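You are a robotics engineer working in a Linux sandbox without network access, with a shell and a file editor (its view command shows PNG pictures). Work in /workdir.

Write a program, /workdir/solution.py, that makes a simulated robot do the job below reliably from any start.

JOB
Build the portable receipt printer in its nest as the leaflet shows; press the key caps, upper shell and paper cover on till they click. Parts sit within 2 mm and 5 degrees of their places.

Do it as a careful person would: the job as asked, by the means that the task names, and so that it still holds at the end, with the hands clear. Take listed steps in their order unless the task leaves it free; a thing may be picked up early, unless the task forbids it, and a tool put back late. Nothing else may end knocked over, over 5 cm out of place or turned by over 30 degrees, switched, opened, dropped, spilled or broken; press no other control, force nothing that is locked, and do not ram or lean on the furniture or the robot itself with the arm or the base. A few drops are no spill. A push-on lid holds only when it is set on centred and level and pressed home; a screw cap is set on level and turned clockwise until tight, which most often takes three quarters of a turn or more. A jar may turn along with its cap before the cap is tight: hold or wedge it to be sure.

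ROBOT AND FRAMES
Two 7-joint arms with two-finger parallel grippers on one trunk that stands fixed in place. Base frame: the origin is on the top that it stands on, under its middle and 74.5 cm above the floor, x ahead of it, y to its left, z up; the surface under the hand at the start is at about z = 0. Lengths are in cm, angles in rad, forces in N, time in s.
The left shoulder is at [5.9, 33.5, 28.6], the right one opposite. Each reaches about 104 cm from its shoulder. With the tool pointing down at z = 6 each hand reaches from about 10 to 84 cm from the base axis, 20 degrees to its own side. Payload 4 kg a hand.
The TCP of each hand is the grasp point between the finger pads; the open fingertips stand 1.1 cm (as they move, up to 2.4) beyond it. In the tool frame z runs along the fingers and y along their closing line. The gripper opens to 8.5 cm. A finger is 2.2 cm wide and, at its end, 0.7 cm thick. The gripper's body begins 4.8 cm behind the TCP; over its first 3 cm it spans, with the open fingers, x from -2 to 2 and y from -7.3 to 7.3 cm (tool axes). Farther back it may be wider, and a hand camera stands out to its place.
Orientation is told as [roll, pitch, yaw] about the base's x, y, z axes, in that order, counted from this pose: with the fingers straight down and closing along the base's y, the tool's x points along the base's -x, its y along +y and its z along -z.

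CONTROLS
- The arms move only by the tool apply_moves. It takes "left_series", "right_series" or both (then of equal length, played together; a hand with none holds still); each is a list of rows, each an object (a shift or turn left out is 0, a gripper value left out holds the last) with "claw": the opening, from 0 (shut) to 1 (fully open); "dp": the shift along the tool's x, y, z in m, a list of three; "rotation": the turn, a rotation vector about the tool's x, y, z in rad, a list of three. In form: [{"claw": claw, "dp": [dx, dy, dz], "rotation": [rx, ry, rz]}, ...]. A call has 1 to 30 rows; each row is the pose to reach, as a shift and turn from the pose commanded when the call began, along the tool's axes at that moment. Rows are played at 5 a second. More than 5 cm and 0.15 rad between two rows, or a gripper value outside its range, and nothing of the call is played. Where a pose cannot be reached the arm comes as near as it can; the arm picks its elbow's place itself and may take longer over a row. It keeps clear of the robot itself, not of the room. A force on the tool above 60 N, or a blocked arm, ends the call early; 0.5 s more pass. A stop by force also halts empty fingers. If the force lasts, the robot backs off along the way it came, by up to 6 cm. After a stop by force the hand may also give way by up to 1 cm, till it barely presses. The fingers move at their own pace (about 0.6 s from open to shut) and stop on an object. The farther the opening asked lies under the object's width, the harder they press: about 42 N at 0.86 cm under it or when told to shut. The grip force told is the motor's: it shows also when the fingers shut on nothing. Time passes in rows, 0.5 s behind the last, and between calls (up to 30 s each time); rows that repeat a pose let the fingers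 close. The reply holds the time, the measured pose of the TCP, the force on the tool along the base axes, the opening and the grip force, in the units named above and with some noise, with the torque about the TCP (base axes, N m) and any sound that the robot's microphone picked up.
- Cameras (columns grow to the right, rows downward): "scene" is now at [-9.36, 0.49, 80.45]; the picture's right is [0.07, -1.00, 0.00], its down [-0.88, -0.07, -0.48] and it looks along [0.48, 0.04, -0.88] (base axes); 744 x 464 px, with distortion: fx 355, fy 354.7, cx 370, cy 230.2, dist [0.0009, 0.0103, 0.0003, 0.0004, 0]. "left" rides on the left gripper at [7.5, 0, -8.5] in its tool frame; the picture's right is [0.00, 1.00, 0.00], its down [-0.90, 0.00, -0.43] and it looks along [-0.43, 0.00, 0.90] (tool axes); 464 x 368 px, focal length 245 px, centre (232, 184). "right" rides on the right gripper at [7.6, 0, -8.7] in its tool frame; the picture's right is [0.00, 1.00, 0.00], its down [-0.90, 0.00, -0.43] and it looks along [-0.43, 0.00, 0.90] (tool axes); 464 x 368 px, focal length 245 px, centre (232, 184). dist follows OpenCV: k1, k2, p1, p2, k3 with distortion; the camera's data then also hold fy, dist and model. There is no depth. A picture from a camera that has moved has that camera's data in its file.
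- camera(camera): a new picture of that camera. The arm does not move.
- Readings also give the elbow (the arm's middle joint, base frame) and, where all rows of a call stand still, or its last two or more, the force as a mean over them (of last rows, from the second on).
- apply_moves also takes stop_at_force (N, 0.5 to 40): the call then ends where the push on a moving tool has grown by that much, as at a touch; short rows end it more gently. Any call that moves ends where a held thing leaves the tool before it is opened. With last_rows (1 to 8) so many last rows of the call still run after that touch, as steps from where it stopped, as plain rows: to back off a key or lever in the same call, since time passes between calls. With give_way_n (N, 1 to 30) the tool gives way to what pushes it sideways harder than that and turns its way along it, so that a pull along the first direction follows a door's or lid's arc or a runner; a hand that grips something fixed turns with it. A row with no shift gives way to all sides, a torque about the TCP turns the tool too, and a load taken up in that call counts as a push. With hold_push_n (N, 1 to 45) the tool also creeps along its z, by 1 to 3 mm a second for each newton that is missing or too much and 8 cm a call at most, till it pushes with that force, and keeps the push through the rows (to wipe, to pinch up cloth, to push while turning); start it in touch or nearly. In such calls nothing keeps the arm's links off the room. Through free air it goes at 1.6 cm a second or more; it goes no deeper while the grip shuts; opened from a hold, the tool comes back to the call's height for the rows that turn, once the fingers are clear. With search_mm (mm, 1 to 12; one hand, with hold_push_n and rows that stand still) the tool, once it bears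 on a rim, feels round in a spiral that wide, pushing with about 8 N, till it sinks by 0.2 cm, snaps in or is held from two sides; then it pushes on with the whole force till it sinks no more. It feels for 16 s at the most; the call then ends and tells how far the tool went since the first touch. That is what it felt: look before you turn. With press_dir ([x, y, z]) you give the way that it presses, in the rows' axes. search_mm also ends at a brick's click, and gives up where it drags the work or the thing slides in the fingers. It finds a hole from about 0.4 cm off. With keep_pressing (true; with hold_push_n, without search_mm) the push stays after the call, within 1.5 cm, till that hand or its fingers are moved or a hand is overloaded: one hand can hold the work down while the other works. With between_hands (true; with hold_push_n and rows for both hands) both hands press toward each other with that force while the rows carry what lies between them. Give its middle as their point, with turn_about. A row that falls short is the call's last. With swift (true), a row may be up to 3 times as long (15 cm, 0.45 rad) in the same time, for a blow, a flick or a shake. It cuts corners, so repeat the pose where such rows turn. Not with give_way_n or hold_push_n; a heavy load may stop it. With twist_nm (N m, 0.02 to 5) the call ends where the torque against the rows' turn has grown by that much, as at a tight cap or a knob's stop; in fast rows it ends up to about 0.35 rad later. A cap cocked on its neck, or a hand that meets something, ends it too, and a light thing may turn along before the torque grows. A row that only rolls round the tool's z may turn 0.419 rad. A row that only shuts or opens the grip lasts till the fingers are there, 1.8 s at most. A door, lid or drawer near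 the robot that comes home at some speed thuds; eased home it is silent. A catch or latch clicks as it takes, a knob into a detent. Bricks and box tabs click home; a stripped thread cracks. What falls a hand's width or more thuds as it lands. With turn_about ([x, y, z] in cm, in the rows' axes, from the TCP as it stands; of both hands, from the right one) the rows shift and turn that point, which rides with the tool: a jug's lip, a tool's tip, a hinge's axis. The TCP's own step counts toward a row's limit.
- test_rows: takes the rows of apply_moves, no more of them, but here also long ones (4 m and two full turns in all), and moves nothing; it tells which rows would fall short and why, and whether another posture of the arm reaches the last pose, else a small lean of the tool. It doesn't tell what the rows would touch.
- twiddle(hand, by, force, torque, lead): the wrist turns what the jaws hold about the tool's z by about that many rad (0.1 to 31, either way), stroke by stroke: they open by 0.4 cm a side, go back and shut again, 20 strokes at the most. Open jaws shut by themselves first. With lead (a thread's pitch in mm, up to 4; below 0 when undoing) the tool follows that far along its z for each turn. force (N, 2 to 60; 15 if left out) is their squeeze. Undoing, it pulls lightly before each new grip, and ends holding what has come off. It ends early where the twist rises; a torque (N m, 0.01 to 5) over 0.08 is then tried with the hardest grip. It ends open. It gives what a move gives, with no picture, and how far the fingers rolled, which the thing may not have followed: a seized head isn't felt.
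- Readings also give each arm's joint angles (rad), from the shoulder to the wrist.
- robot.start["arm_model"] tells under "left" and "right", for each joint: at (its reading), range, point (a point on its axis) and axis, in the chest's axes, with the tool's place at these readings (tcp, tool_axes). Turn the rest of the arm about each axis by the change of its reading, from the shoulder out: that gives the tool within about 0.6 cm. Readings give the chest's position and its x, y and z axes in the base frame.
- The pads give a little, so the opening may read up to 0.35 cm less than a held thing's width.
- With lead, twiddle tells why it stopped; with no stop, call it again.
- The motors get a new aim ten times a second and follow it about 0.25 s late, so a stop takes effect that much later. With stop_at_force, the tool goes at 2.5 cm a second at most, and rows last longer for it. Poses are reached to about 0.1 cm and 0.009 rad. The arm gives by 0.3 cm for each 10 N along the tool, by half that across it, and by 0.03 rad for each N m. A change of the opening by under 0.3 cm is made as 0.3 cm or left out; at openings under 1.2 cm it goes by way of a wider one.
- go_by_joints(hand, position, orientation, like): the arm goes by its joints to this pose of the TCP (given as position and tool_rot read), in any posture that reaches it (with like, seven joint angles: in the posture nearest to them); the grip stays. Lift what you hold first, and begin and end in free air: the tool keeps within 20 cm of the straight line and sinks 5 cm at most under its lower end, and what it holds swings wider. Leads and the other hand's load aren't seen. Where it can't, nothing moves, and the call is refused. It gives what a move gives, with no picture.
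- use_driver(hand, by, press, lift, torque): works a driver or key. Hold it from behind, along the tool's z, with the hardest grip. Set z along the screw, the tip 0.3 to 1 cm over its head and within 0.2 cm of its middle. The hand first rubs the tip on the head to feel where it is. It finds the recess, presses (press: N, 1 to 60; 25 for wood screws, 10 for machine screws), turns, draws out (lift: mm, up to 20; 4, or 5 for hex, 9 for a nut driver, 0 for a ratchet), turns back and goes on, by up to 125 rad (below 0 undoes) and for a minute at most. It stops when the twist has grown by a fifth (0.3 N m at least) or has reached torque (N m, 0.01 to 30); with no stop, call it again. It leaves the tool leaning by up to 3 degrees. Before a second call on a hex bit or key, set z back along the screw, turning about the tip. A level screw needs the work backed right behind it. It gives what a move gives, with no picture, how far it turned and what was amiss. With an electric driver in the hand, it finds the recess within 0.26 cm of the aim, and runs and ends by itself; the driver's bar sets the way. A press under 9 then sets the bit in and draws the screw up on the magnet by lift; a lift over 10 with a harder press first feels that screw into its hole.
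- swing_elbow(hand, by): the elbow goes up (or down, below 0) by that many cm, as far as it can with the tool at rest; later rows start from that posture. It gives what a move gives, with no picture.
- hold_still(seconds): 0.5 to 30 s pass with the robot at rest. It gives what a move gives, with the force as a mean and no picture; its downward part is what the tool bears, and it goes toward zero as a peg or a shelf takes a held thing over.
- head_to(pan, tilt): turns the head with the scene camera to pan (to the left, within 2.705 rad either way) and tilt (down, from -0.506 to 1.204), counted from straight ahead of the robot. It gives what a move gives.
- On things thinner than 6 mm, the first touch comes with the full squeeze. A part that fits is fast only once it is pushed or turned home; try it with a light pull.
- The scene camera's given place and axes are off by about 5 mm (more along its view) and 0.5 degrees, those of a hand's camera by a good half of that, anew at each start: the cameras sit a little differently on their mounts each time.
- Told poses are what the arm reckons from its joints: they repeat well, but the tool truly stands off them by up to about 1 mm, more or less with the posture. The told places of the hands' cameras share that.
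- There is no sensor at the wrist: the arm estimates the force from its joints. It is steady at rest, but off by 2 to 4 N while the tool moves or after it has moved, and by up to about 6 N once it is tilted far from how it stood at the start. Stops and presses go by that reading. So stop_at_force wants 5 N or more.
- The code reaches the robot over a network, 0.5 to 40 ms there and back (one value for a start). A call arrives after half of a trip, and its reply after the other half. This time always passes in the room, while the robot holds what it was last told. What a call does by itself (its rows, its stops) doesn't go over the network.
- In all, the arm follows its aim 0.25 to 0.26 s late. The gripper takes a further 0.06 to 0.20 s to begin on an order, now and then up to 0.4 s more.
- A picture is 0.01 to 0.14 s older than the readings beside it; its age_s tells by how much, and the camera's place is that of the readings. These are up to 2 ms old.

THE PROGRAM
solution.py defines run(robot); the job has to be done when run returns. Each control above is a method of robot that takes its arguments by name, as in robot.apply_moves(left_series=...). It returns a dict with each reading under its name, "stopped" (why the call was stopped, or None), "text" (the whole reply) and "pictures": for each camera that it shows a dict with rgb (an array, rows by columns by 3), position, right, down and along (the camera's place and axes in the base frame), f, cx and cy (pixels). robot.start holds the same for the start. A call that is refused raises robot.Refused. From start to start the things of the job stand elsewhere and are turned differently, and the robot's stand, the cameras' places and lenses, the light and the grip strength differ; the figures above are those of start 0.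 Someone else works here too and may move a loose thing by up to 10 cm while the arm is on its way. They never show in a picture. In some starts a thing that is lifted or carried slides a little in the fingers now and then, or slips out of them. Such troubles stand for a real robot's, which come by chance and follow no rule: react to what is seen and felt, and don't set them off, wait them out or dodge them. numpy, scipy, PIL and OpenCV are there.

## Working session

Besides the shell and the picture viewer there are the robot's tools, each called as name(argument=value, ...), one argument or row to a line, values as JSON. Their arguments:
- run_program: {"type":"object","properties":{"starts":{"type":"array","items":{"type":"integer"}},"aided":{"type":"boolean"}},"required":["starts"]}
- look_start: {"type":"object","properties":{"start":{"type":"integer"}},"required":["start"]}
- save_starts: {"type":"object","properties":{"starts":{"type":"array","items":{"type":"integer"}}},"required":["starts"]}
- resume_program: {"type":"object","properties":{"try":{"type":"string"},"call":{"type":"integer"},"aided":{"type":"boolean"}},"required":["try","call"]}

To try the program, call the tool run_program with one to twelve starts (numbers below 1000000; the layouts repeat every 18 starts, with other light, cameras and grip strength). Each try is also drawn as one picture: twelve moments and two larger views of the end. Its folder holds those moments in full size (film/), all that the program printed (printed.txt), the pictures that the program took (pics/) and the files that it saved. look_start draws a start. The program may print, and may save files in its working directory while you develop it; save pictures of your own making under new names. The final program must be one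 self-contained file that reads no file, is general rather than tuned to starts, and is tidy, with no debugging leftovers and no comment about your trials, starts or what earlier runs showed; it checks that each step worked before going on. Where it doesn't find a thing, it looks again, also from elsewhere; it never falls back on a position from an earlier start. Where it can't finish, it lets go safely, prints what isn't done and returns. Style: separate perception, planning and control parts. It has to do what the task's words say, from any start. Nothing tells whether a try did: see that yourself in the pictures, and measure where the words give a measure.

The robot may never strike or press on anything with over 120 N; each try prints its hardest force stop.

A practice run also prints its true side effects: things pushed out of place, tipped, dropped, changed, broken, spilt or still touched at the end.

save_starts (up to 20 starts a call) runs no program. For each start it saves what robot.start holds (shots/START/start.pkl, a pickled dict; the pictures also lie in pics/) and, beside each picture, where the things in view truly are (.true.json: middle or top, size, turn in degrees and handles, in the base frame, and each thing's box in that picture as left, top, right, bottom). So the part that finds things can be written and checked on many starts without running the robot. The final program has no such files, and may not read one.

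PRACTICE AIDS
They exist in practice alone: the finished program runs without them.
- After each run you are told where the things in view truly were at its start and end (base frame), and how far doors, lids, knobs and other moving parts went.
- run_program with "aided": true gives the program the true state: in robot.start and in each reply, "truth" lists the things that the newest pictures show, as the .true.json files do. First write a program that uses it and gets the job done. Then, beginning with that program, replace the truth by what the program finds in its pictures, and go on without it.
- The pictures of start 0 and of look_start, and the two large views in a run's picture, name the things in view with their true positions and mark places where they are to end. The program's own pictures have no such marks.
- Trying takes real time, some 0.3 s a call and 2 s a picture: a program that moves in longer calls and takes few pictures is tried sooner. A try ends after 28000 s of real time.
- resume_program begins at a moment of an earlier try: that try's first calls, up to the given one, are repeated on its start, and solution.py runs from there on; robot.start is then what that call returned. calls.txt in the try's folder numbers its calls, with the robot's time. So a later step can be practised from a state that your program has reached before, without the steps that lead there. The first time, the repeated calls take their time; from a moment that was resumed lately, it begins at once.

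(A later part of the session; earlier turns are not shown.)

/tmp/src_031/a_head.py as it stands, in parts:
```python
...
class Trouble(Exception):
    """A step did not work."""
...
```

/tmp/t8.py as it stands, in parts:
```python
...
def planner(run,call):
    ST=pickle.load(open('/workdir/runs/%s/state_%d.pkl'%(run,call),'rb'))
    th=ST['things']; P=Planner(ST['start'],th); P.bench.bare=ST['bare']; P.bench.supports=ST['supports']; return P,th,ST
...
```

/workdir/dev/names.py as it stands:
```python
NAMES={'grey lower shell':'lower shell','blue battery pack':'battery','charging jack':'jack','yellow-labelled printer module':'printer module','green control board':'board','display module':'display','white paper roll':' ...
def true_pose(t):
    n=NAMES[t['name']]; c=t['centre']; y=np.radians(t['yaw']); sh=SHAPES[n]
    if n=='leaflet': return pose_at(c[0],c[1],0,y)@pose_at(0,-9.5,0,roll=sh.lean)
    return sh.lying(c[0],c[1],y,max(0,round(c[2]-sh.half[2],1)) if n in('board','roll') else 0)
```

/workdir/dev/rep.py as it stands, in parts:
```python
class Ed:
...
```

```bash
cd /workdir && python3 - <<'EOF'
exec(open('/workdir/dev/rep.py').read())
Ed('e_control.py')('other_arm).min() < 2.5:','other_arm).min() < 1.0:')
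Ed('f_job.py')('''            raise Trouble(f"there is no way to bring the {name} to its place")''','''            self.planner.failures.append(put)
            raise Trouble(f"there is no way to bring the {name} to its place")''')
EOF
export OMP_NUM_THREADS=1 OPENBLAS_NUM_THREADS=1; (for s in 315 429 427; do python3 dev/kin.py $s $((s+1)); done > /tmp/k0.txt 2>&1 &); for s in 455 405; do python3 dev/kin.py $s $((s+1)); done 2>&1 | cut -c1-250; sleep 45; cut -c1-250 /tmp/k0.txt; bash dev/mk.sh; python3 -c "print([(n,n%18) for n in range(221,236)])"
```

```text
455 OK  yaw -45 nest [19.8 24.6] takes 20 rows 1961 58s  {'there is no way to bring the roll to its place': 1, 'there is no way to bring the cover to its place': 1} 
405 OK  yaw -45 nest [27.4 10.1] takes 12 rows 1286 42s  {'no hand can get at the red cap': 4} 
315 OK  yaw 180 nest [31.4 -0.8] takes 16 rows 1605 58s ['no view of printer module'] {'no hand can get at the display': 2, 'no hand can get at the cover': 8} 
429 OK  yaw -45 nest [12.4 18.7] takes 19 rows 1960 36s   
Stopped: no hand can get at the printer module. Not mounted: printer module, board, red cap, green cap, display, upper shell, roll, cover.
427 FAIL printer module [18.3 35.5] yaw 45 nest [24.3  0. ] takes 4 rows 725 20s  {'no hand can get at the printer module': 19} 
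2385 solution.py
[(221, 5), (222, 6), (223, 7), (224, 8), (225, 9), (226, 10), (227, 11), (228, 12), (229, 13), (230, 14), (231, 15), (232, 16), (233, 17), (234, 0), (235, 1)]
```

```bash
cd /workdir && ls && cat dev/cfg.py && cat dev/mk.sh && wc -l src/*.py && bash dev/mk.sh && wc -l solution.py
```

```text
__pycache__
dev
pics
runs
shots
solution.py
src
start0
CAP=2200
#!/bin/bash
cd /workdir
if [ "$1" = final ]; then cat src/[a-f]_*.py > solution.py; else cat src/[a-f]_*.py dev/tail.py > solution.py; fi
python3 -m py_compile solution.py && wc -l solution.py
    86 src/a_head.py
   200 src/b_model.py
   617 src/c_see.py
   521 src/d_plan.py
   209 src/e_control.py
   615 src/f_job.py
  2248 total
2385 solution.py
2385 solution.py
```

run_program(
  starts=[221,222,224,225,226,227,228,229,230,259],
  aided=true,
)

```text
start 221: the program ran to its end; ended at 962 s after 468 calls; force stops 0; side effects: mp upper is still touched; picture: runs/033_start221/film.png
truly, at the start (base frame, cm): grey lower shell middle [32.4, 14.3, 1.4], turned -50.0 degrees; blue battery pack middle [15.0, -7.6, 1.0], turned 10.0 degrees; charging jack middle [11.0, 1.4, 0.6], turned -175.0 degrees; yellow-labelled printer module middle [-7.2, -11.6, 1.6], turned -177.0 degrees; green control board middle [-0.4, 19.4, 1.9], turned 94.0 degrees; display module middle [15.2, 35.4, 0.6], turned 75.0 degrees; white paper roll middle [9.3, 63.1, 1.5], turned -134.0 degrees; green key cap middle [-1.2, 30.8, 0.6], turned 56.0 degrees; red key cap middle [3.8, 60.2, 0.6], turned -27.0 degrees; orange upper shell middle [34.7, 43.8, 1.3], turned -124.0 degrees; smoked paper cover middle [24.8, 62.2, 0.6], turned -7.0 degrees
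truly, at the end (base frame, cm): grey lower shell middle [13.2, 23.9, 2.2], turned 90.0 degrees; yellow-labelled printer module middle [9.0, 24.0, 2.7], turned -90.0 degrees; display module middle [14.3, 23.9, 3.9], turned 90.0 degrees; white paper roll middle [8.3, 23.8, 3.0], turned 90.0 degrees; green key cap middle [16.9, 21.7, 4.3], turned 146.0 degrees; orange upper shell middle [13.2, 23.9, 3.9], turned 90.0 degrees; smoked paper cover middle [8.6, 23.9, 5.2], turned -89.0 degrees; roll cradle middle [13.2, 51.0, 0.6], turned 90.0 degrees; black parts bin middle [-20.8, 74.0, 3.8], turned 90.0 degrees

start 222: the program ran to its end; ended at 527 s after 294 calls; force stops 0; side effects: none; picture: runs/033_start222/film.png
truly, at the start (base frame, cm): grey lower shell middle [22.6, 16.5, 1.4], turned -171.0 degrees; blue battery pack middle [35.0, 23.4, 1.0], turned 58.0 degrees; charging jack middle [15.5, 27.9, 0.6], turned 143.0 degrees; yellow-labelled printer module middle [43.8, 33.3, 1.6], turned -131.0 degrees; green control board middle [40.4, 11.5, 1.9], turned -77.0 degrees; display module middle [28.4, -14.0, 0.6], turned -1.0 degrees; white paper roll middle [24.3, -21.5, 1.5], turned 32.0 degrees; green key cap middle [33.6, -32.3, 0.6], turned 31.0 degrees; red key cap middle [38.3, -27.4, 0.6], turned 29.0 degrees; orange upper shell middle [39.9, -12.4, 1.3], turned -103.0 degrees; smoked paper cover middle [48.7, -31.7, 0.6], turned -73.0 degrees; leaflet middle [62.0, 0.7, 13.3], turned -87.0 degrees; roll cradle middle [31.8, -26.0, 0.6], turned -90.0 degrees; black parts bin middle [65.8, -49.0, 3.8], turned -90.0 degrees
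truly, at the end (base frame, cm): grey lower shell middle [31.8, 1.0, 2.2], turned -90.0 degrees; yellow-labelled printer module middle [36.1, 1.0, 2.7], turned 90.0 degrees; green control board middle [29.7, 1.0, 3.6], turned -90.0 degrees; display module middle [30.8, 1.0, 3.9], turned -90.0 degrees; white paper roll middle [36.8, 1.0, 2.9], turned 90.0 degrees; green key cap middle [28.2, 3.2, 4.2], turned 77.0 degrees; red key cap middle [28.2, -1.2, 4.2], turned -38.0 degrees; orange upper shell middle [31.8, 1.0, 3.9], turned -90.0 degrees; smoked paper cover middle [36.5, 1.0, 5.2], turned -90.0 degrees; roll cradle middle [31.8, -26.0, 0.6], turned -90.0 degrees; board rest middle [40.4, 11.5, 0.7], turned -77.0 degrees; black parts bin middle [65.8, -49.0, 3.8], turned -90.0 degrees; yellow parts bin middle [65.8, 53.0, 3.8], turned -90.0 degrees; leaflet middle [62.0, 0.7, 13.3], turned -87.0 degrees

start 224: the program ran to its end; ended at 981 s after 503 calls; force stops 0; side effects: none; picture: runs/033_start224/film.png
truly, at the start (base frame, cm): grey lower shell middle [22.4, 21.9, 1.4], turned 75.0 degrees; blue battery pack middle [36.0, 29.0, 1.0], turned 83.0 degrees; charging jack middle [30.7, 34.6, 0.6], turned 158.0 degrees; yellow-labelled printer module middle [6.8, 21.5, 1.6], turned -78.0 degrees; green control board middle [35.7, 9.5, 1.9], turned -106.0 degrees; display module middle [48.6, -23.6, 0.6], turned 12.0 degrees; white paper roll middle [30.4, -33.1, 1.5], turned 44.0 degrees; green key cap middle [2.9, -21.8, 0.6], turned -63.0 degrees; red key cap middle [29.1, -6.0, 0.6], turned -177.0 degrees; orange upper shell middle [21.6, -15.2, 1.3], turned 82.0 degrees; smoked paper cover middle [0.9, -14.2,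 0.6], turned -112.0 degrees; leaflet middle [51.7, 1.2, 13.3], turned -88.0 degrees; roll cradle middle [21.8, -26.0, 0.6], turned -90.0 degrees
truly, at the end (base frame, cm): grey lower shell middle [21.8, 1.0, 2.2], turned -90.0 degrees; yellow-labelled printer module middle [26.1, 1.1, 2.7], turned 90.0 degrees; green control board middle [19.6, 1.1, 3.6], turned -90.0 degrees; display module middle [20.7, 1.1, 3.9], turned 90.0 degrees; white paper roll middle [26.8, 1.0, 2.9], turned 90.0 degrees; green key cap middle [18.1, 3.3, 4.2], turned 55.0 degrees; red key cap middle [18.1, -1.1, 4.2], turned -175.0 degrees; orange upper shell middle [21.8, 1.0, 3.9], turned -90.0 degrees; smoked paper cover middle [26.4, 1.0, 5.2], turned -90.0 degrees; yellow parts bin middle [55.8, 53.0, 3.8], turned -90.0 degrees; board rest middle [35.7, 9.5, 0.7], turned -106.0 degrees; leaflet middle [51.7, 1.2, 13.3], turned -88.0 degrees

start 225: the program ran to its end; ended at 521 s after 295 calls; force stops 0; side effects: none; picture: runs/033_start225/film.png
truly, at the start (base frame, cm): grey lower shell middle [28.1, 24.6, 1.4], turned -84.0 degrees; blue battery pack middle [21.8, 44.0, 1.0], turned 172.0 degrees; charging jack middle [16.3, 19.4, 0.6], turned -54.0 degrees; yellow-labelled printer module middle [26.2, 36.1, 1.6], turned 172.0 degrees; green control board middle [45.2, 29.8, 1.9], turned -105.0 degrees; display module middle [26.3, -19.0, 0.6], turned -125.0 degrees; white paper roll middle [15.2, 5.4, 1.5], turned 121.0 degrees; green key cap middle [23.6, -9.0, 0.6], turned 145.0 degrees; red key cap middle [24.9, 2.2, 0.6], turned 64.0 degrees; orange upper shell middle [38.8, -4.1, 1.3], turned 112.0 degrees; smoked paper cover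 middle [45.9, -20.4, 0.6], turned -128.0 degrees; board rest middle [45.2, 29.8, 0.7], turned -105.0 degrees; leaflet middle [61.2, 12.1, 13.3], turned -89.0 degrees; roll cradle middle [31.8, -16.0, 0.6], turned -90.0 degrees; yellow parts bin middle [65.8, 63.0, 3.8], turned -90.0 degrees
truly, at the end (base frame, cm): grey lower shell middle [31.8, 11.0, 2.2], turned -90.0 degrees; yellow-labelled printer module middle [36.0, 11.1, 2.7], turned 90.0 degrees; green control board middle [29.8, 11.0, 3.6], turned -90.0 degrees; display module middle [30.9, 11.1, 3.9], turned -90.0 degrees; white paper roll middle [36.7, 11.0, 3.0], turned 90.0 degrees; green key cap middle [28.3, 13.2, 4.2], turned 167.0 degrees; red key cap middle [28.3, 8.8, 4.2], turned 62.0 degrees; orange upper shell middle [31.8, 11.0, 3.9], turned -90.0 degrees; smoked paper cover middle [36.5, 11.0, 5.2], turned -90.0 degrees; board rest middle [45.2, 29.8, 0.7], turned -105.0 degrees; yellow parts bin middle [65.8, 63.0, 3.8], turned -90.0 degrees

start 226: the program ran to its end; ended at 774 s after 420 calls; force stops 0; side effects: none; picture: runs/033_start226/film.png
truly, at the start (base frame, cm): grey lower shell middle [12.8, 2.7, 1.4], turned 174.0 degrees; blue battery pack middle [3.5, 21.3, 1.0], turned -139.0 degrees; charging jack middle [32.5, 18.3, 0.6], turned 32.0 degrees; yellow-labelled printer module middle [37.6, 36.0, 1.6], turned 179.0 degrees; green control board middle [45.3, 15.8, 1.9], turned -122.0 degrees; display module middle [29.3, -32.1, 0.6], turned 142.0 degrees; white paper roll middle [33.0, -12.8, 1.5], turned -156.0 degrees; green key cap middle [44.3, -18.4, 0.6], turned 137.0 degrees; red key cap middle [44.5, -36.9, 0.6], turned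 116.0 degrees; orange upper shell middle [17.9, -17.1, 1.3], turned -8.0 degrees; smoked paper cover middle [44.9, 5.4, 0.6], turned -23.0 degrees; leaflet middle [63.2, -1.3, 13.3], turned -91.0 degrees; roll cradle middle [31.8, -26.0, 0.6], turned -90.0 degrees; black parts bin middle [65.8, -49.0, 3.8], turned -90.0 degrees
truly, at the end (base frame, cm): grey lower shell middle [31.8, 1.0, 2.2], turned -90.0 degrees; yellow-labelled printer module middle [36.1, 1.1, 2.7], turned 90.0 degrees; green control board middle [29.7, 1.1, 3.6], turned -90.0 degrees; display module middle [30.7, 1.1, 3.9], turned 90.0 degrees; white paper roll middle [36.8, 1.0, 2.9], turned -90.0 degrees; green key cap middle [28.2, 3.3, 4.2], turned 137.0 degrees; red key cap middle [28.2, -1.1, 4.2], turned 63.0 degrees; orange upper shell middle [31.8, 1.0, 3.9], turned -90.0 degrees; smoked paper cover middle [36.5, 1.1, 5.2], turned -90.0 degrees; board rest middle [45.3, 15.8, 0.7], turned -123.0 degrees; yellow parts bin middle [65.8, 53.0, 3.8], turned -90.0 degrees

start 227: the program ran to its end; ended at 523 s after 275 calls; force stops 0; side effects: none; picture: runs/033_start227/film.png
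truly, at the start (base frame, cm): grey lower shell middle [24.1, 32.0, 1.4], turned -88.0 degrees; blue battery pack middle [12.0, 18.0, 1.0], turned 13.0 degrees; charging jack middle [47.2, 5.6, 0.6], turned 121.0 degrees; yellow-labelled printer module middle [38.1, 32.5, 1.6], turned -123.0 degrees; green control board middle [46.4, 19.2, 1.9], turned -119.0 degrees; display module middle [52.0, -13.7, 0.6], turned -53.0 degrees; white paper roll middle [28.6, 26.0, 1.5], turned 1.0 degrees; green key cap middle [25.4, -24.0, 0.6], turned 91.0 degrees; red key cap middle [14.9, -0.6, 0.6], turned -10.0 degrees; orange upper shell middle [30.7, -3.2, 1.3], turned -92.0 degrees; smoked paper cover middle [43.3, -27.3, 0.6], turned -41.0 degrees; roll cradle middle [31.8, -16.0, 0.6], turned -90.0 degrees; leaflet middle [63.4, 11.1, 13.3], turned -90.0 degrees; board rest middle [46.4, 19.2, 0.7], turned -119.0 degrees; black parts bin middle [65.8, -39.0, 3.8], turned -90.0 degrees
truly, at the end (base frame, cm): grey lower shell middle [31.8, 11.0, 2.2], turned -90.0 degrees; yellow-labelled printer module middle [36.1, 11.0, 2.7], turned 91.0 degrees; green control board middle [29.8, 10.9, 3.6], turned -90.0 degrees; display module middle [30.9, 11.0, 3.9], turned -90.0 degrees; white paper roll middle [36.8, 11.0, 2.9], turned -89.0 degrees; green key cap middle [28.3, 13.2, 4.2], turned 158.0 degrees; red key cap middle [28.3, 8.8, 4.2], turned 102.0 degrees; orange upper shell middle [31.8, 11.0, 3.9], turned -90.0 degrees; smoked paper cover middle [36.5, 11.0, 5.2], turned 90.0 degrees; roll cradle middle [31.8, -16.0, 0.6], turned -90.0 degrees; black parts bin middle [65.8, -39.0, 3.8], turned -90.0 degrees

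start 228: the program ran to its end; ended at 444 s after 254 calls; force stops 0; side effects: none; picture: runs/033_start228/film.png
truly, at the start (base frame, cm): grey lower shell middle [29.0, 33.4, 1.4], turned 0.0 degrees; blue battery pack middle [13.4, 8.6, 1.0], turned 111.0 degrees; charging jack middle [53.5, 33.0, 0.6], turned 65.0 degrees; yellow-labelled printer module middle [41.7, 25.6, 1.6], turned -18.0 degrees; green control board middle [41.6, 10.2, 1.9], turned -58.0 degrees; display module middle [32.4, 8.7, 0.6], turned 3.0 degrees; white paper roll middle [48.7, 6.2, 1.5], turned 128.0 degrees; green key cap middle [14.9, 1.8, 0.6], turned 132.0 degrees; red key cap middle [43.1, -10.2, 0.6], turned -2.0 degrees; orange upper shell middle [30.1, -14.6, 1.3], turned -90.0 degrees; smoked paper cover middle [43.8, -28.1, 0.6], turned -1.0 degrees; roll cradle middle [31.8, -26.0, 0.6], turned -90.0 degrees; leaflet middle [62.9, -0.6, 13.3], turned -88.0 degrees; yellow parts bin middle [65.8, 53.0, 3.8], turned -90.0 degrees
truly, at the end (base frame, cm): grey lower shell middle [31.8, 1.0, 2.2], turned -90.0 degrees; yellow-labelled printer module middle [36.1, 1.0, 2.7], turned 90.0 degrees; green control board middle [29.8, 1.0, 3.6], turned -90.0 degrees; display module middle [30.9, 0.9, 3.9], turned -90.0 degrees; white paper roll middle [36.8, 1.0, 2.9], turned 90.0 degrees; green key cap middle [28.3, 3.1, 4.2], turned 138.0 degrees; red key cap middle [28.3, -1.3, 4.2], turned -92.0 degrees; orange upper shell middle [31.8, 1.0, 3.9], turned -90.0 degrees; smoked paper cover middle [36.5, 1.0, 5.2], turned 90.0 degrees; roll cradle middle [31.8, -26.0, 0.6], turned -90.0 degrees; board rest middle [41.6, 10.1, 0.7], turned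 -58.0 degrees; black parts bin middle [65.8, -49.0, 3.8], turned -90.0 degrees; yellow parts bin middle [65.8, 53.0, 3.8], turned -90.0 degrees; leaflet middle [62.9, -0.6, 13.3], turned -88.0 degrees

start 229: the program ran to its end; ended at 620 s after 307 calls; force stops 0; side effects: none; picture: runs/033_start229/film.png
truly, at the start (base frame, cm): grey lower shell middle [28.6, 20.1, 1.4], turned -115.0 degrees; blue battery pack middle [9.9, 17.9, 1.0], turned 65.0 degrees; charging jack middle [46.9, 4.1, 0.6], turned 100.0 degrees; yellow-labelled printer module middle [53.6, 35.2, 1.6], turned 168.0 degrees; green control board middle [46.2, 21.8, 1.9], turned -93.0 degrees; display module middle [47.8, -27.0, 0.6], turned 173.0 degrees; white paper roll middle [38.4, -35.1, 1.5], turned 171.0 degrees; green key cap middle [41.1, 8.0, 0.6], turned 108.0 degrees; red key cap middle [14.4, -6.8, 0.6], turned -140.0 degrees; orange upper shell middle [31.2, -10.6, 1.3], turned 88.0 degrees; smoked paper cover middle [12.5, 1.1, 0.6], turned 4.0 degrees; board rest middle [46.2, 21.8, 0.7], turned -93.0 degrees; leaflet middle [61.3, 1.9, 13.3], turned -91.0 degrees; roll cradle middle [31.8, -26.0, 0.6], turned -90.0 degrees
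truly, at the end (base frame, cm): grey lower shell middle [31.8, 1.0, 2.2], turned -90.0 degrees; charging jack middle [25.7, 1.0, 1.6], turned 179.0 degrees; yellow-labelled printer module middle [36.0, 1.1, 2.7], turned 90.0 degrees; green control board middle [29.7, 1.0, 3.6], turned -90.0 degrees; display module middle [30.8, 1.0, 3.9], turned -90.0 degrees; white paper roll middle [36.7, 1.1, 3.0], turned -90.0 degrees; green key cap middle [28.2, 3.2, 4.2], turned 149.0 degrees; red key cap middle [28.2, -1.2, 4.2], turned 149.0 degrees; orange upper shell middle [31.8, 1.0, 3.9], turned -90.0 degrees; smoked paper cover middle [36.4, 1.0, 5.2], turned -90.0 degrees; board rest middle [46.2, 21.8, 0.7], turned -93.0 degrees; roll cradle middle [31.8, -26.0, 0.6], turned -90.0 degrees; black parts bin middle [65.8, -49.0, 3.8], turned -90.0 degrees; yellow parts bin middle [65.8, 53.0, 3.8], turned -90.0 degrees; leaflet middle [61.3, 1.9, 13.3], turned -91.0 degrees

start 230: the program ran to its end; ended at 494 s after 279 calls; force stops 0; side effects: none; picture: runs/033_start230/film.png
truly, at the start (base frame, cm): grey lower shell middle [23.7, 15.5, 1.4], turned -96.0 degrees; blue battery pack middle [33.1, 40.0, 1.0], turned 87.0 degrees; charging jack middle [25.9, 24.0, 0.6], turned 132.0 degrees; yellow-labelled printer module middle [46.3, 28.0, 1.6], turned 171.0 degrees; green control board middle [44.3, 10.4, 1.9], turned -83.0 degrees; display module middle [39.7, -21.6, 0.6], turned -116.0 degrees; white paper roll middle [34.8, 0.6, 2.3], turned 16.0 degrees; green key cap middle [24.8, -15.3, 0.6], turned 152.0 degrees; red key cap middle [46.7, 0.5, 0.6], turned -43.0 degrees; orange upper shell middle [39.7, -9.6, 1.3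], turned -88.0 degrees; smoked paper cover middle [18.7, -29.9, 0.6], turned -118.0 degrees; leaflet middle [61.8, -2.4, 13.3], turned -93.0 degrees; roll cradle middle [31.8, -26.0, 0.6], turned -90.0 degrees; yellow parts bin middle [65.8, 53.0, 3.8], turned -90.0 degrees
truly, at the end (base frame, cm): grey lower shell middle [31.8, 1.0, 2.2], turned -90.0 degrees; yellow-labelled printer module middle [35.9, 1.0, 2.7], turned 90.0 degrees; green control board middle [29.7, 1.0, 3.6], turned -90.0 degrees; display module middle [30.7, 1.0, 3.9], turned -90.0 degrees; white paper roll middle [36.6, 1.0, 2.9], turned 90.0 degrees; green key cap middle [28.2, 3.2, 4.2], turned 174.0 degrees; red key cap middle [28.2, -1.2, 4.2], turned -133.0 degrees; orange upper shell middle [31.8, 1.0, 3.9], turned -90.0 degrees; smoked paper cover middle [36.4, 1.0, 5.2], turned -90.0 degrees; board rest middle [44.3, 10.4, 0.7], turned -83.0 degrees; yellow parts bin middle [65.8, 53.0, 3.8], turned -90.0 degrees; leaflet middle [61.8, -2.4, 13.3], turned -93.0 degrees

start 259: the program ran to its end; ended at 507 s after 269 calls; force stops 0; side effects: none; picture: runs/033_start259/film.png
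truly, at the start (base frame, cm): grey lower shell middle [34.5, 19.7, 1.4], turned -119.0 degrees; blue battery pack middle [52.2, 19.8, 1.0], turned 43.0 degrees; charging jack middle [35.8, -1.0, 0.6], turned -108.0 degrees; yellow-labelled printer module middle [45.9, 30.7, 1.6], turned 142.0 degrees; green control board middle [42.0, 7.1, 1.9], turned -133.0 degrees; display module middle [10.5, 2.7, 0.6], turned -133.0 degrees; white paper roll middle [4.8, 8.5, 1.5], turned 133.0 degrees; green key cap middle [14.4, -12.8, 0.6], turned 156.0 degrees; red key cap middle [30.1, -0.9, 0.6], turned -135.0 degrees; orange upper shell middle [-12.7, -7.4, 1.3], turned 64.0 degrees; smoked paper cover middle [15.8, -5.0, 0.6], turned -45.0 degrees; leaflet middle [42.0, -16.4, 13.3], turned -136.0 degrees
truly, at the end (base frame, cm): grey lower shell middle [23.3, 6.5, 2.2], turned -135.0 degrees; charging jack middle [19.0, 10.7, 1.6], turned 135.0 degrees; yellow-labelled printer module middle [26.2, 3.5, 2.7], turned 45.0 degrees; green control board middle [21.8, 8.0, 3.6], turned -135.0 degrees; display module middle [22.6, 7.2, 3.9], turned -135.0 degrees; white paper roll middle [26.7, 3.1, 2.9], turned 45.0 degrees; green key cap middle [22.3, 10.6, 4.2], turned 179.0 degrees; red key cap middle [19.2, 7.5, 4.2], turned 135.0 degrees; orange upper shell middle [23.3, 6.5, 3.9], turned -135.0 degrees; smoked paper cover middle [26.5, 3.2, 5.2], turned -135.0 degrees; roll cradle middle [4.1, -12.6, 0.6], turned -135.0 degrees
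```

```bash
cd /workdir && grep -H "TROUBLE\|^END" runs/033_*/log.txt | cut -c1-220; cat src/a_head.py; cat src/b_model.py
```

```text
runs/033_start221/log.txt:   TROUBLE in insert the battery slipped out of the fingers
runs/033_start221/log.txt:   TROUBLE in insert the printer module slipped out of the fingers
runs/033_start221/log.txt:   TROUBLE in set_down the upper shell slipped out of the fingers
runs/033_start221/log.txt:END seated 11 clock 962.2 pics 99 cpu 355
runs/033_start222/log.txt:END seated 11 clock 527.3 pics 67 cpu 187
runs/033_start224/log.txt:   TROUBLE in take the green cap slipped out of the fingers
runs/033_start224/log.txt:   TROUBLE in take the display has moved
runs/033_start224/log.txt:   TROUBLE in take the upper shell slipped out of the fingers
runs/033_start224/log.txt:   TROUBLE in insert the cover slipped out of the fingers
runs/033_start224/log.txt:END seated 11 clock 980.7 pics 121 cpu 360
runs/033_start225/log.txt:END seated 11 clock 521.4 pics 66 cpu 194
runs/033_start226/log.txt:   TROUBLE in insert the red cap slipped out of the fingers
runs/033_start226/log.txt:   TROUBLE in insert the red cap slipped out of the fingers
runs/033_start226/log.txt:   TROUBLE in take the fingers did not close on the red cap as they should
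runs/033_start226/log.txt:   TROUBLE in insert the roll slipped out of the fingers
runs/033_start226/log.txt:END seated 11 clock 773.7 pics 96 cpu 256
runs/033_start227/log.txt:   TROUBLE in take the jack has moved
runs/033_start227/log.txt:END seated 11 clock 523.1 pics 64 cpu 178
runs/033_start228/log.txt:   TROUBLE in take the green cap has moved
runs/033_start228/log.txt:END seated 11 clock 444.2 pics 62 cpu 163
runs/033_start229/log.txt:   TROUBLE in take the display has moved
runs/033_start229/log.txt:END seated 11 clock 619.9 pics 78 cpu 260
runs/033_start230/log.txt:END seated 11 clock 493.6 pics 64 cpu 172
runs/033_start259/log.txt:END seated 11 clock 507.2 pics 62 cpu 193
"""Builds the portable receipt printer in its nest, in the order of the leaflet.

Lengths are in cm, angles in rad, forces in N. A pose is a 4 x 4 matrix in the base frame.
The file has five parts: models of the things, perception, planning, control, and the job.
"""
from collections import namedtuple
from itertools import chain, islice, product
from operator import itemgetter

import cv2
import numpy as np
from scipy.spatial.distance import cdist
from scipy.spatial.transform import Rotation

PI = np.pi
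SIDES = ("left", "right")
FINGERS_DOWN = np.diag([-1.0, 1.0, -1.0, 1.0])
CORNERS = np.array(list(product((-1, 1), repeat=3)), float)
first = itemgetter(0)


class Trouble(Exception):
    """A step did not work."""


class Missing(Trouble):
    """A part was not found, though it was looked for everywhere."""


def pose_at(x=0.0, y=0.0, z=0.0, yaw=0.0, pitch=0.0, roll=0.0):
    pose = np.eye(4)
    pose[:3, :3] = Rotation.from_euler("xyz", [roll, pitch, yaw]).as_matrix()
    pose[:3, 3] = x, y, z
    return pose


def shifted(pose, shift):
    out = pose.copy()
    out[:3, 3] += shift
    return out


def raised(pose, height):
    return shifted(pose, [0.0, 0.0, height])


def twisted(pose, twist):
    """The pose after a shift and a turn (a rotation vector) along its own axes."""
    step = np.eye(4)
    step[:3, :3] = Rotation.from_rotvec(twist[3:]).as_matrix()
    step[:3, 3] = twist[:3]
    return pose @ step


def inverse(pose):
    return np.linalg.inv(pose)


def twist_between(a, b):
    step = inverse(a) @ b
    return np.r_[step[:3, 3], Rotation.from_matrix(step[:3, :3]).as_rotvec()]


def placed(pose, points):
    return np.asarray(points, float) @ pose[:3, :3].T + pose[:3, 3]


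def heading(pose):
    return np.arctan2(pose[1, 0], pose[0, 0])


def levelled(pose, height):
    return pose_at(*pose[:2, 3], height, heading(pose))


def is_toppled(pose):
    return bool(pose[2, 2] < 0.75)


def wrapped(angle):
    return (angle + PI) % (2 * PI) - PI


def unit(v):
    return v / np.maximum(np.linalg.norm(v, axis=-1, keepdims=True), 1e-9)


# ======================================================================== models of the things

# Colours are given as multiples of the bench top's colour in the same picture.
BENCH = (1.0, 1.0, 1.0)
BROWN = (1.07, 0.72, 0.48)
YELLOW = (1.58, 1.3, 0.46)
STEEL = (1.35, 1.3, 1.3)
WHITE = (1.58, 1.5, 1.45)
PAPER = (1.45, 1.38, 1.3)
GREY = (0.56, 0.55, 0.58)
BLACK = (0.34, 0.34, 0.36)
CHARCOAL = (0.44, 0.43, 0.46)
SHADE = (0.46, 0.39, 0.36)
ORANGE = (1.56, 0.8, 0.42)
BLUE = (0.52, 0.86, 1.27)
PCB = (0.46, 0.78, 0.52)
GREEN = (0.56, 1.14, 0.66)
RED = (1.42, 0.55, 0.52)
GLASS = (0.3, 0.38, 0.42)
SMOKE = (0.62, 0.63, 0.66)

# A solid is a box, or a cylinder along one of its axes. Its edges are traced in pictures if `traced`.
Solid = namedtuple("Solid", "centre half colour axis fillet traced")
# A grip: its place on the part, the fingertips' height, the closing line's direction and the width held. Seating the
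# part with it has a `risk`, infinite where the fingers have no room; the part is let go `release` above its seat.
Grip = namedtuple("Grip", "x y tip direction width risk release")
NO_ROOM = np.inf
# Where a part goes: on which host, at which pose there, and how far above that it first meets its guides. It is
# pushed on in the grip till it `clicks`, or afterwards at the point `press`.
Seat = namedtuple("Seat", "host pose lead clicks press", defaults=(False, None))


def box(x, y, hx, hy, z0, z1, colour, fillet=0.0, traced=True, axis=-1):
    return Solid((x, y, (z0 + z1) / 2), (hx, hy, (z1 - z0) / 2), colour, axis, fillet, traced)


def post(x, y, r, z0, z1, colour, traced=True):
    return box(x, y, r, r, z0, z1, colour, traced=traced, axis=2)


def mirrored(solids, axes=(0,)):
    for axis in axes:
        flip = np.where(np.arange(3) == axis, -1, 1)
        solids = solids + [s._replace(centre=tuple(flip * s.centre)) for s in solids]
    return solids


def tray(x, y, hx, hy, wall, z0, z1, colour, traced=True):
    return ([box(x + s * (hx - wall / 2), y, wall / 2, hy, z0, z1, colour, traced=traced) for s in (-1, 1)]
            + [box(x, y + s * (hy - wall / 2), hx, wall / 2, z0, z1, colour, traced=traced) for s in (-1, 1)])


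class Shape:
    """A thing made of solids, in a frame whose origin lies under its middle."""

    def __init__(self, solids, fold=1, grips=(), seat=None, rests=(0.0,), lean=0.0, clear=False, sheens=(0.0,), marked=False):
        self.solids, self.grips, self.seat = solids, grips, seat
        self.fold = fold        # how many turns about z look alike; 0 for a round thing
        self.rests = rests      # the heights at which it may lie
        self.lean = lean        # how far it leans about its x axis as it stands
        self.clear = clear
        self.sheens = sheens    # how much white light its surface may mirror
        self.marked = marked    # its last solid is a dark mark on one face, and all that tells its top from its bottom
        self.centres = np.array([s.centre for s in solids], float)
        self.halves = np.array([s.half for s in solids], float)
        self.colours = np.array([s.colour for s in solids], float)
        self.round = np.array([[s.axis >= 0 and k != s.axis for k in range(3)] for s in solids])
        low, high = (self.centres - self.halves).min(0), (self.centres + self.halves).max(0)
        self.middle, self.half, self.top = (low + high) / 2, (high - low) / 2, high[2]
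        self.corners = self.middle + CORNERS * self.half
        self.radius = float(np.hypot(*self.half[:2]))
        self.turns = [pose_at(yaw=2 * PI * k / (fold or 16)) for k in range(fold or 16)]
        # The sides that it may come to lie on after a fall; only small things topple.
        count = 1 if self.radius > 2.5 else (2, 5, 3)[fold]
        self.lies = [pose_at(roll=roll) for roll in (0, PI / 2, PI, -PI / 2)][:count] + [pose_at(pitch=-PI / 2)][:count // 5]

    def lying(self, x, y, yaw, z=None):
        return pose_at(x, y, self.rests[0] if z is None else z, yaw, roll=self.lean)

    def bottom(self, pose):
        return placed(pose, self.corners)[:, 2].min()


def across(width, tip, direction, risk=0.0, slides=(0.0,), x=0.0, y=0.0, release=0.0):
    """Grips across a part, set off sideways by each of the slides."""
    return [Grip(x - s * np.sin(direction), y + s * np.cos(direction), tip, direction, width, risk, release) for s in slides]


def key_cap(colour, x):
    return Shape([post(0, 0, 0.64, 0, 1.18, colour), post(0, 0, 0.17, 0, 0.01, SHADE, traced=False)], fold=0, marked=True,
                 grips=across(1.3, 0.45, 0) + across(1.3, 0.3, 0, NO_ROOM, slides=(0.6, -0.6)),
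                 seat=Seat("board", pose_at(x, -1.5, 0.57), 0.55, clicks=True))


def parts_bin(colour):
    return Shape([box(0, 0, 8.0, 5.75, 0, 0.4, tuple(0.7 * c for c in colour), traced=False)]
                 + tray(0, 0, 8.5, 6.25, 0.6, 0, 7.5, colour), fold=2)


SHAPES = {
    "leaflet": Shape(
        [box(0, 14.85, 21, 14.85, 0, 0.3, PAPER), box(0, 27.6, 18.5, 0.9, 0.3, 0.31, (0.8, 0.72, 0.7), traced=False)]
        + [box(x, y, 2.2, 2.2, 0.3, 0.31, (1.0, 0.8, 0.7), traced=False)
           for x, y in [*product((-15, -5, 5, 15), (21, 12.8)), (-15, 4), (-2.5, 4.8), (12.5, 4.6)]], lean=1.1),
    "yellow bin": parts_bin((1.35, 1.0, 0.25)),
    "black bin": parts_bin((0.36, 0.34, 0.36)),
    "nest": Shape(
        [box(0, 0, 6.24, 8.83, 0, 0.81, BROWN, fillet=0.12), box(0, -8.19, 1.81, 0.41, 0.81, 0.82, YELLOW)]
        + mirrored([box(4.98, 6.7, 0.27, 1.6, 0.8, 1.7, BROWN, traced=False), box(3.6, 8.1, 1.0, 0.27, 0.8, 1.7, BROWN, traced=False),
                    box(4.6, 6.7, 0.12, 1.6, 0.8, 1.4, BROWN, traced=False), box(3.6, 7.7, 1.0, 0.12, 0.8, 1.4, BROWN, traced=False),
                    post(5.5, 2.5, 0.38, 0.8, 1.13, STEEL)], (0, 1))),
    "upper shell": Shape(
        [box(0, 0, 4.4, 7.5, 0, 1.95, ORANGE, fillet=0.08), box(0, -1.0, 1.79, 1.08, 1.95, 1.96, SHADE),
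         box(0, 4.64, 3.02, 2.11, 1.95, 1.96, SHADE, traced=False), box(0, 1.7, 3.1, 0.21, 1.95, 2.14, BENCH)]
        + mirrored([post(2.2, -3.6, 0.71, 1.95, 1.96, SHADE)]) + tray(0, 4.64, 3.24, 2.33, 0.22, 1.95, 2.58, ORANGE),
        grips=across(6.48, 1.88, 0, y=3.5) + across(4.66, 2.05, PI / 2, 3.0, y=4.64),
        seat=Seat("lower shell", pose_at(z=1.8), 1.7, press=(0, 0.75, 1.95))),
    "lower shell": Shape(
        [box(0, 0, 4.3, 7.4, 0, 0.24, GREY, traced=False)] + tray(0, 0, 4.39, 7.49, 0.25, 0, 1.79, GREY)
        + mirrored([post(3.0, -4.65, 0.3, 0.24, 2.28, GREY), post(3.0, 0.45, 0.3, 0.24, 2.28, GREY),
                    box(2.55, -4.23, 0.95, 0.11, 0.24, 1.04, GREY), box(2.55, -0.17, 0.95, 0.11, 0.24, 1.04, GREY),
                    box(3.55, -0.75, 0.11, 0.66, 0.24, 1.04, GREY), box(3.55, -3.65, 0.11, 0.66, 0.24, 1.04, GREY),
                    box(2.51, 1.17, 1.11, 0.13, 0.24, 1.9, GREY), box(3.92, 4.3, 0.24, 1.2, 0.24, 1.3, GREY, traced=False),
                    box(0.86, -5.97, 0.11, 1.27, 0.24, 0.73, GREY)])
        + [box(0, -4.79, 0.94, 0.11, 0.24, 0.68, GREY), box(0, -7.25, 0.4, 0.02, 0.42, 1.22, BENCH, axis=1, traced=False)],
        grips=(across(0.24, 1.12, 0, x=4.28, y=-2.1) + across(0.24, 1.12, 0, x=-4.28, y=-2.1)
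               + across(0.24, 0.7, PI / 2, y=7.38)),
        seat=Seat("nest", pose_at(z=0.8), 1.0)),
    "board": Shape(
        [box(0, 0, 3.8, 3.0, 0, 0.15, PCB), post(0, -1.6, 0.68, 0.15, 1.06, BLACK), post(2.2, -1.5, 0.72, 0.15, 0.18, RED)]
        + tray(0, 1.1, 1.99, 1.26, 0.19, 0.15, 0.62, PAPER)
        + mirrored([box(2.85, 0.86, 0.46, 0.46, 0.15, 0.23, BLACK), box(2.2, -1.5, 0.4, 0.4, 0.15, 0.49, STEEL),
                    post(2.2, -1.5, 0.16, 0.49, 1.05, BENCH, traced=False)]),
        rests=(1.4, 0.0), sheens=(0.0, 0.33),
        grips=across(7.6, -0.35, 0, slides=(0, 1.2, -1.2)) + across(3.94, 0.33, 0, y=1.1) + across(6.0, -0.35, PI / 2, NO_ROOM),
        seat=Seat("lower shell", pose_at(0, -2.1, 2.25), 0.6)),
    "battery": Shape(
        [box(0, 0, 3.32, 1.82, 0, 1.88, BLUE, fillet=0.5), box(0, 0, 2.02, 1.02, 1.88, 1.89, WHITE)], fold=2,
        grips=across(3.7, 1.15, PI / 2, slides=(0, 0.4, -0.4)) + across(6.7, 0.8, 0, NO_ROOM),
        seat=Seat("lower shell", pose_at(0, -2.18, 0.24), 0.85)),
    "roll": Shape(
        [box(0, 0, 2.85, 1.5, 0, 3.0, WHITE, axis=0)], fold=2, rests=(0.0, 0.8),
        grips=across(5.7, 2.3, 0, release=1.55) + across(3.0, 1.0, PI / 2, 6.0, slides=(0, 1.2, -1.2), release=2.85),
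        seat=Seat("upper shell", pose_at(0, 4.92, -1.2), 3.85)),
    "printer module": Shape(
        [box(0, 0, 3.05, 2.6, 0, 0.9, (0.24, 0.24, 0.27), traced=False), box(0, -2.6, 3.05, 0.1, 0, 2.6, BLACK),
         box(0, 2.05, 3.05, 0.7, 0, 2.9, BLACK, traced=False), box(0, 2.48, 2.77, 0.26, 2.95, 3.12, STEEL),
         box(0, 2.48, 2.0, 0.26, 3.12, 3.13, YELLOW), box(0, 1.97, 2.62, 0.17, 2.9, 2.95, GREY, traced=False)]
        + mirrored([box(3.19, 0.03, 0.11, 2.73, 0, 3.05, CHARCOAL), box(2.99, 1.97, 0.13, 0.7, 2.95, 3.09, STEEL),
                    box(3.4, 0, 0.15, 2.4, 0.8, 2.3, BLACK, traced=False)]),
        grips=across(7.1, 2.35, 0, slides=(0.6, 0)) + across(5.5, 1.75, PI / 2, 6.0),
        seat=Seat("lower shell", pose_at(0, 4.24, 0.24, PI), 1.75)),
    "cradle": Shape([box(0, 0, 2.5, 2.0, 0, 0.58, BROWN)] + mirrored([box(0, 1.0, 2.0, 0.2, 0.6, 1.1, BROWN, traced=False)], (1,)),
                    fold=2),
    "cover": Shape(
        [box(0, 0, 3.51, 2.61, 0, 1.17, SMOKE, fillet=0.06)], fold=2, clear=True,
        grips=across(7.0, 0.4, 0) + across(5.2, 0.4, PI / 2, slides=(0, 1, -1)),
        seat=Seat("upper shell", pose_at(0, 4.64, 1.95), 0.7, clicks=True)),
    "red cap": key_cap(RED, 2.2),
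    "green cap": key_cap(GREEN, -2.2),
    "display": Shape(
        [box(0, 0, 1.7, 1.0, 0, 1.23, STEEL), box(0, 0, 1.52, 0.82, 1.23, 1.24, GLASS)], fold=2, sheens=(0.0, 0.3, 1.7), marked=True,
        grips=across(3.4, 0.6, 0) + across(2.0, 0.3, PI / 2, NO_ROOM, slides=(0, 0.8, -0.8)),
        seat=Seat("board", pose_at(0, 1.1, 0.16), 0.55)),
    "jack": Shape(
        [box(-0.17, 0, 0.94, 0.64, 0, 1.09, CHARCOAL, fillet=0.06), box(-0.7, 0, 0.12, 0.67, 0.3, 1.12, STEEL),
         box(0.18, 0, 0.22, 0.12, 1.09, 1.15, STEEL), box(0.94, 0, 0.17, 0.42, 0.14, 0.98, STEEL, axis=0, traced=False)],
        sheens=(0.0, 0.3, 1.7),
        grips=(across(1.3, 0.55, PI / 2, x=-0.45) + across(2.2, 0.3, 0, NO_ROOM)
               + across(1.3, 0.3, PI / 2, NO_ROOM, slides=(-0.3, -1.0, 1.2))),
        seat=Seat("lower shell", pose_at(0, -6.02, 0.24, -PI / 2), 0.55)),
    "board rest": Shape([box(0, 0, 3.0, 2.2, 0, 1.4, BROWN, traced=False)], fold=2),
}
# The wall, and the ground at and behind it, in a level frame at the leaflet's lower edge.
WALL = Shape([box(0, 69.5, 300, 50, -75, 200, BENCH)])
BACKGROUND = Shape([box(0, 44, 70, 30, 0, 0.1, BENCH)])
TALL = ("leaflet", "yellow bin", "black bin")
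STEPS = ("lower shell", "jack", "battery", "printer module", "board", "red cap", "green cap", "display",
         "upper shell", "roll", "cover")

FULL_OPENING = 8.5


def fingertip(opening):
    """How far the fingertips stand beyond the TCP."""
    return float(np.interp(opening, [0, 2.1, 4.3, 5.5, 6.8, 7.6, 8.5], [2.39, 2.4, 2.21, 2.01, 1.72, 1.46, 1.1]))


def hand_boxes(opening, whole=True):
    """Centres and half sizes of boxes round the fingers and, for the whole hand, its body and cameras; in the tool frame."""
    w, t = opening / 2, fingertip(opening)
    finger = [(-1.1, 1.1, w, w + 0.72, t - 3.8, t), (-1.1, 1.1, w + 0.7, w + 1.28, t - 3.8, t - 0.55),
              (-1.9, 1.9, w - 0.1, w + 3.1, t - 6.0, t - 3.6), (-2.0, 2.0, 0.0, 6.4 + 0.22 * w, -9.2, -4.8)]
    spans = finger + [(a, b, -d, -c, e, f) for a, b, c, d, e, f in finger]
    if whole:
        spans += [(-5.8, 3.8, -2.2, 2.2, -12.2, -8.2), (3.8, 10.5, -2.3, 2.3, -13.0, -8.0), (3.8, 8.8, -4.6, 4.6, -17.6, -13.2)]
    spans = np.array(spans).reshape(-1, 3, 2)
    return spans.mean(2), (spans[..., 1] - spans[..., 0]) / 2
```

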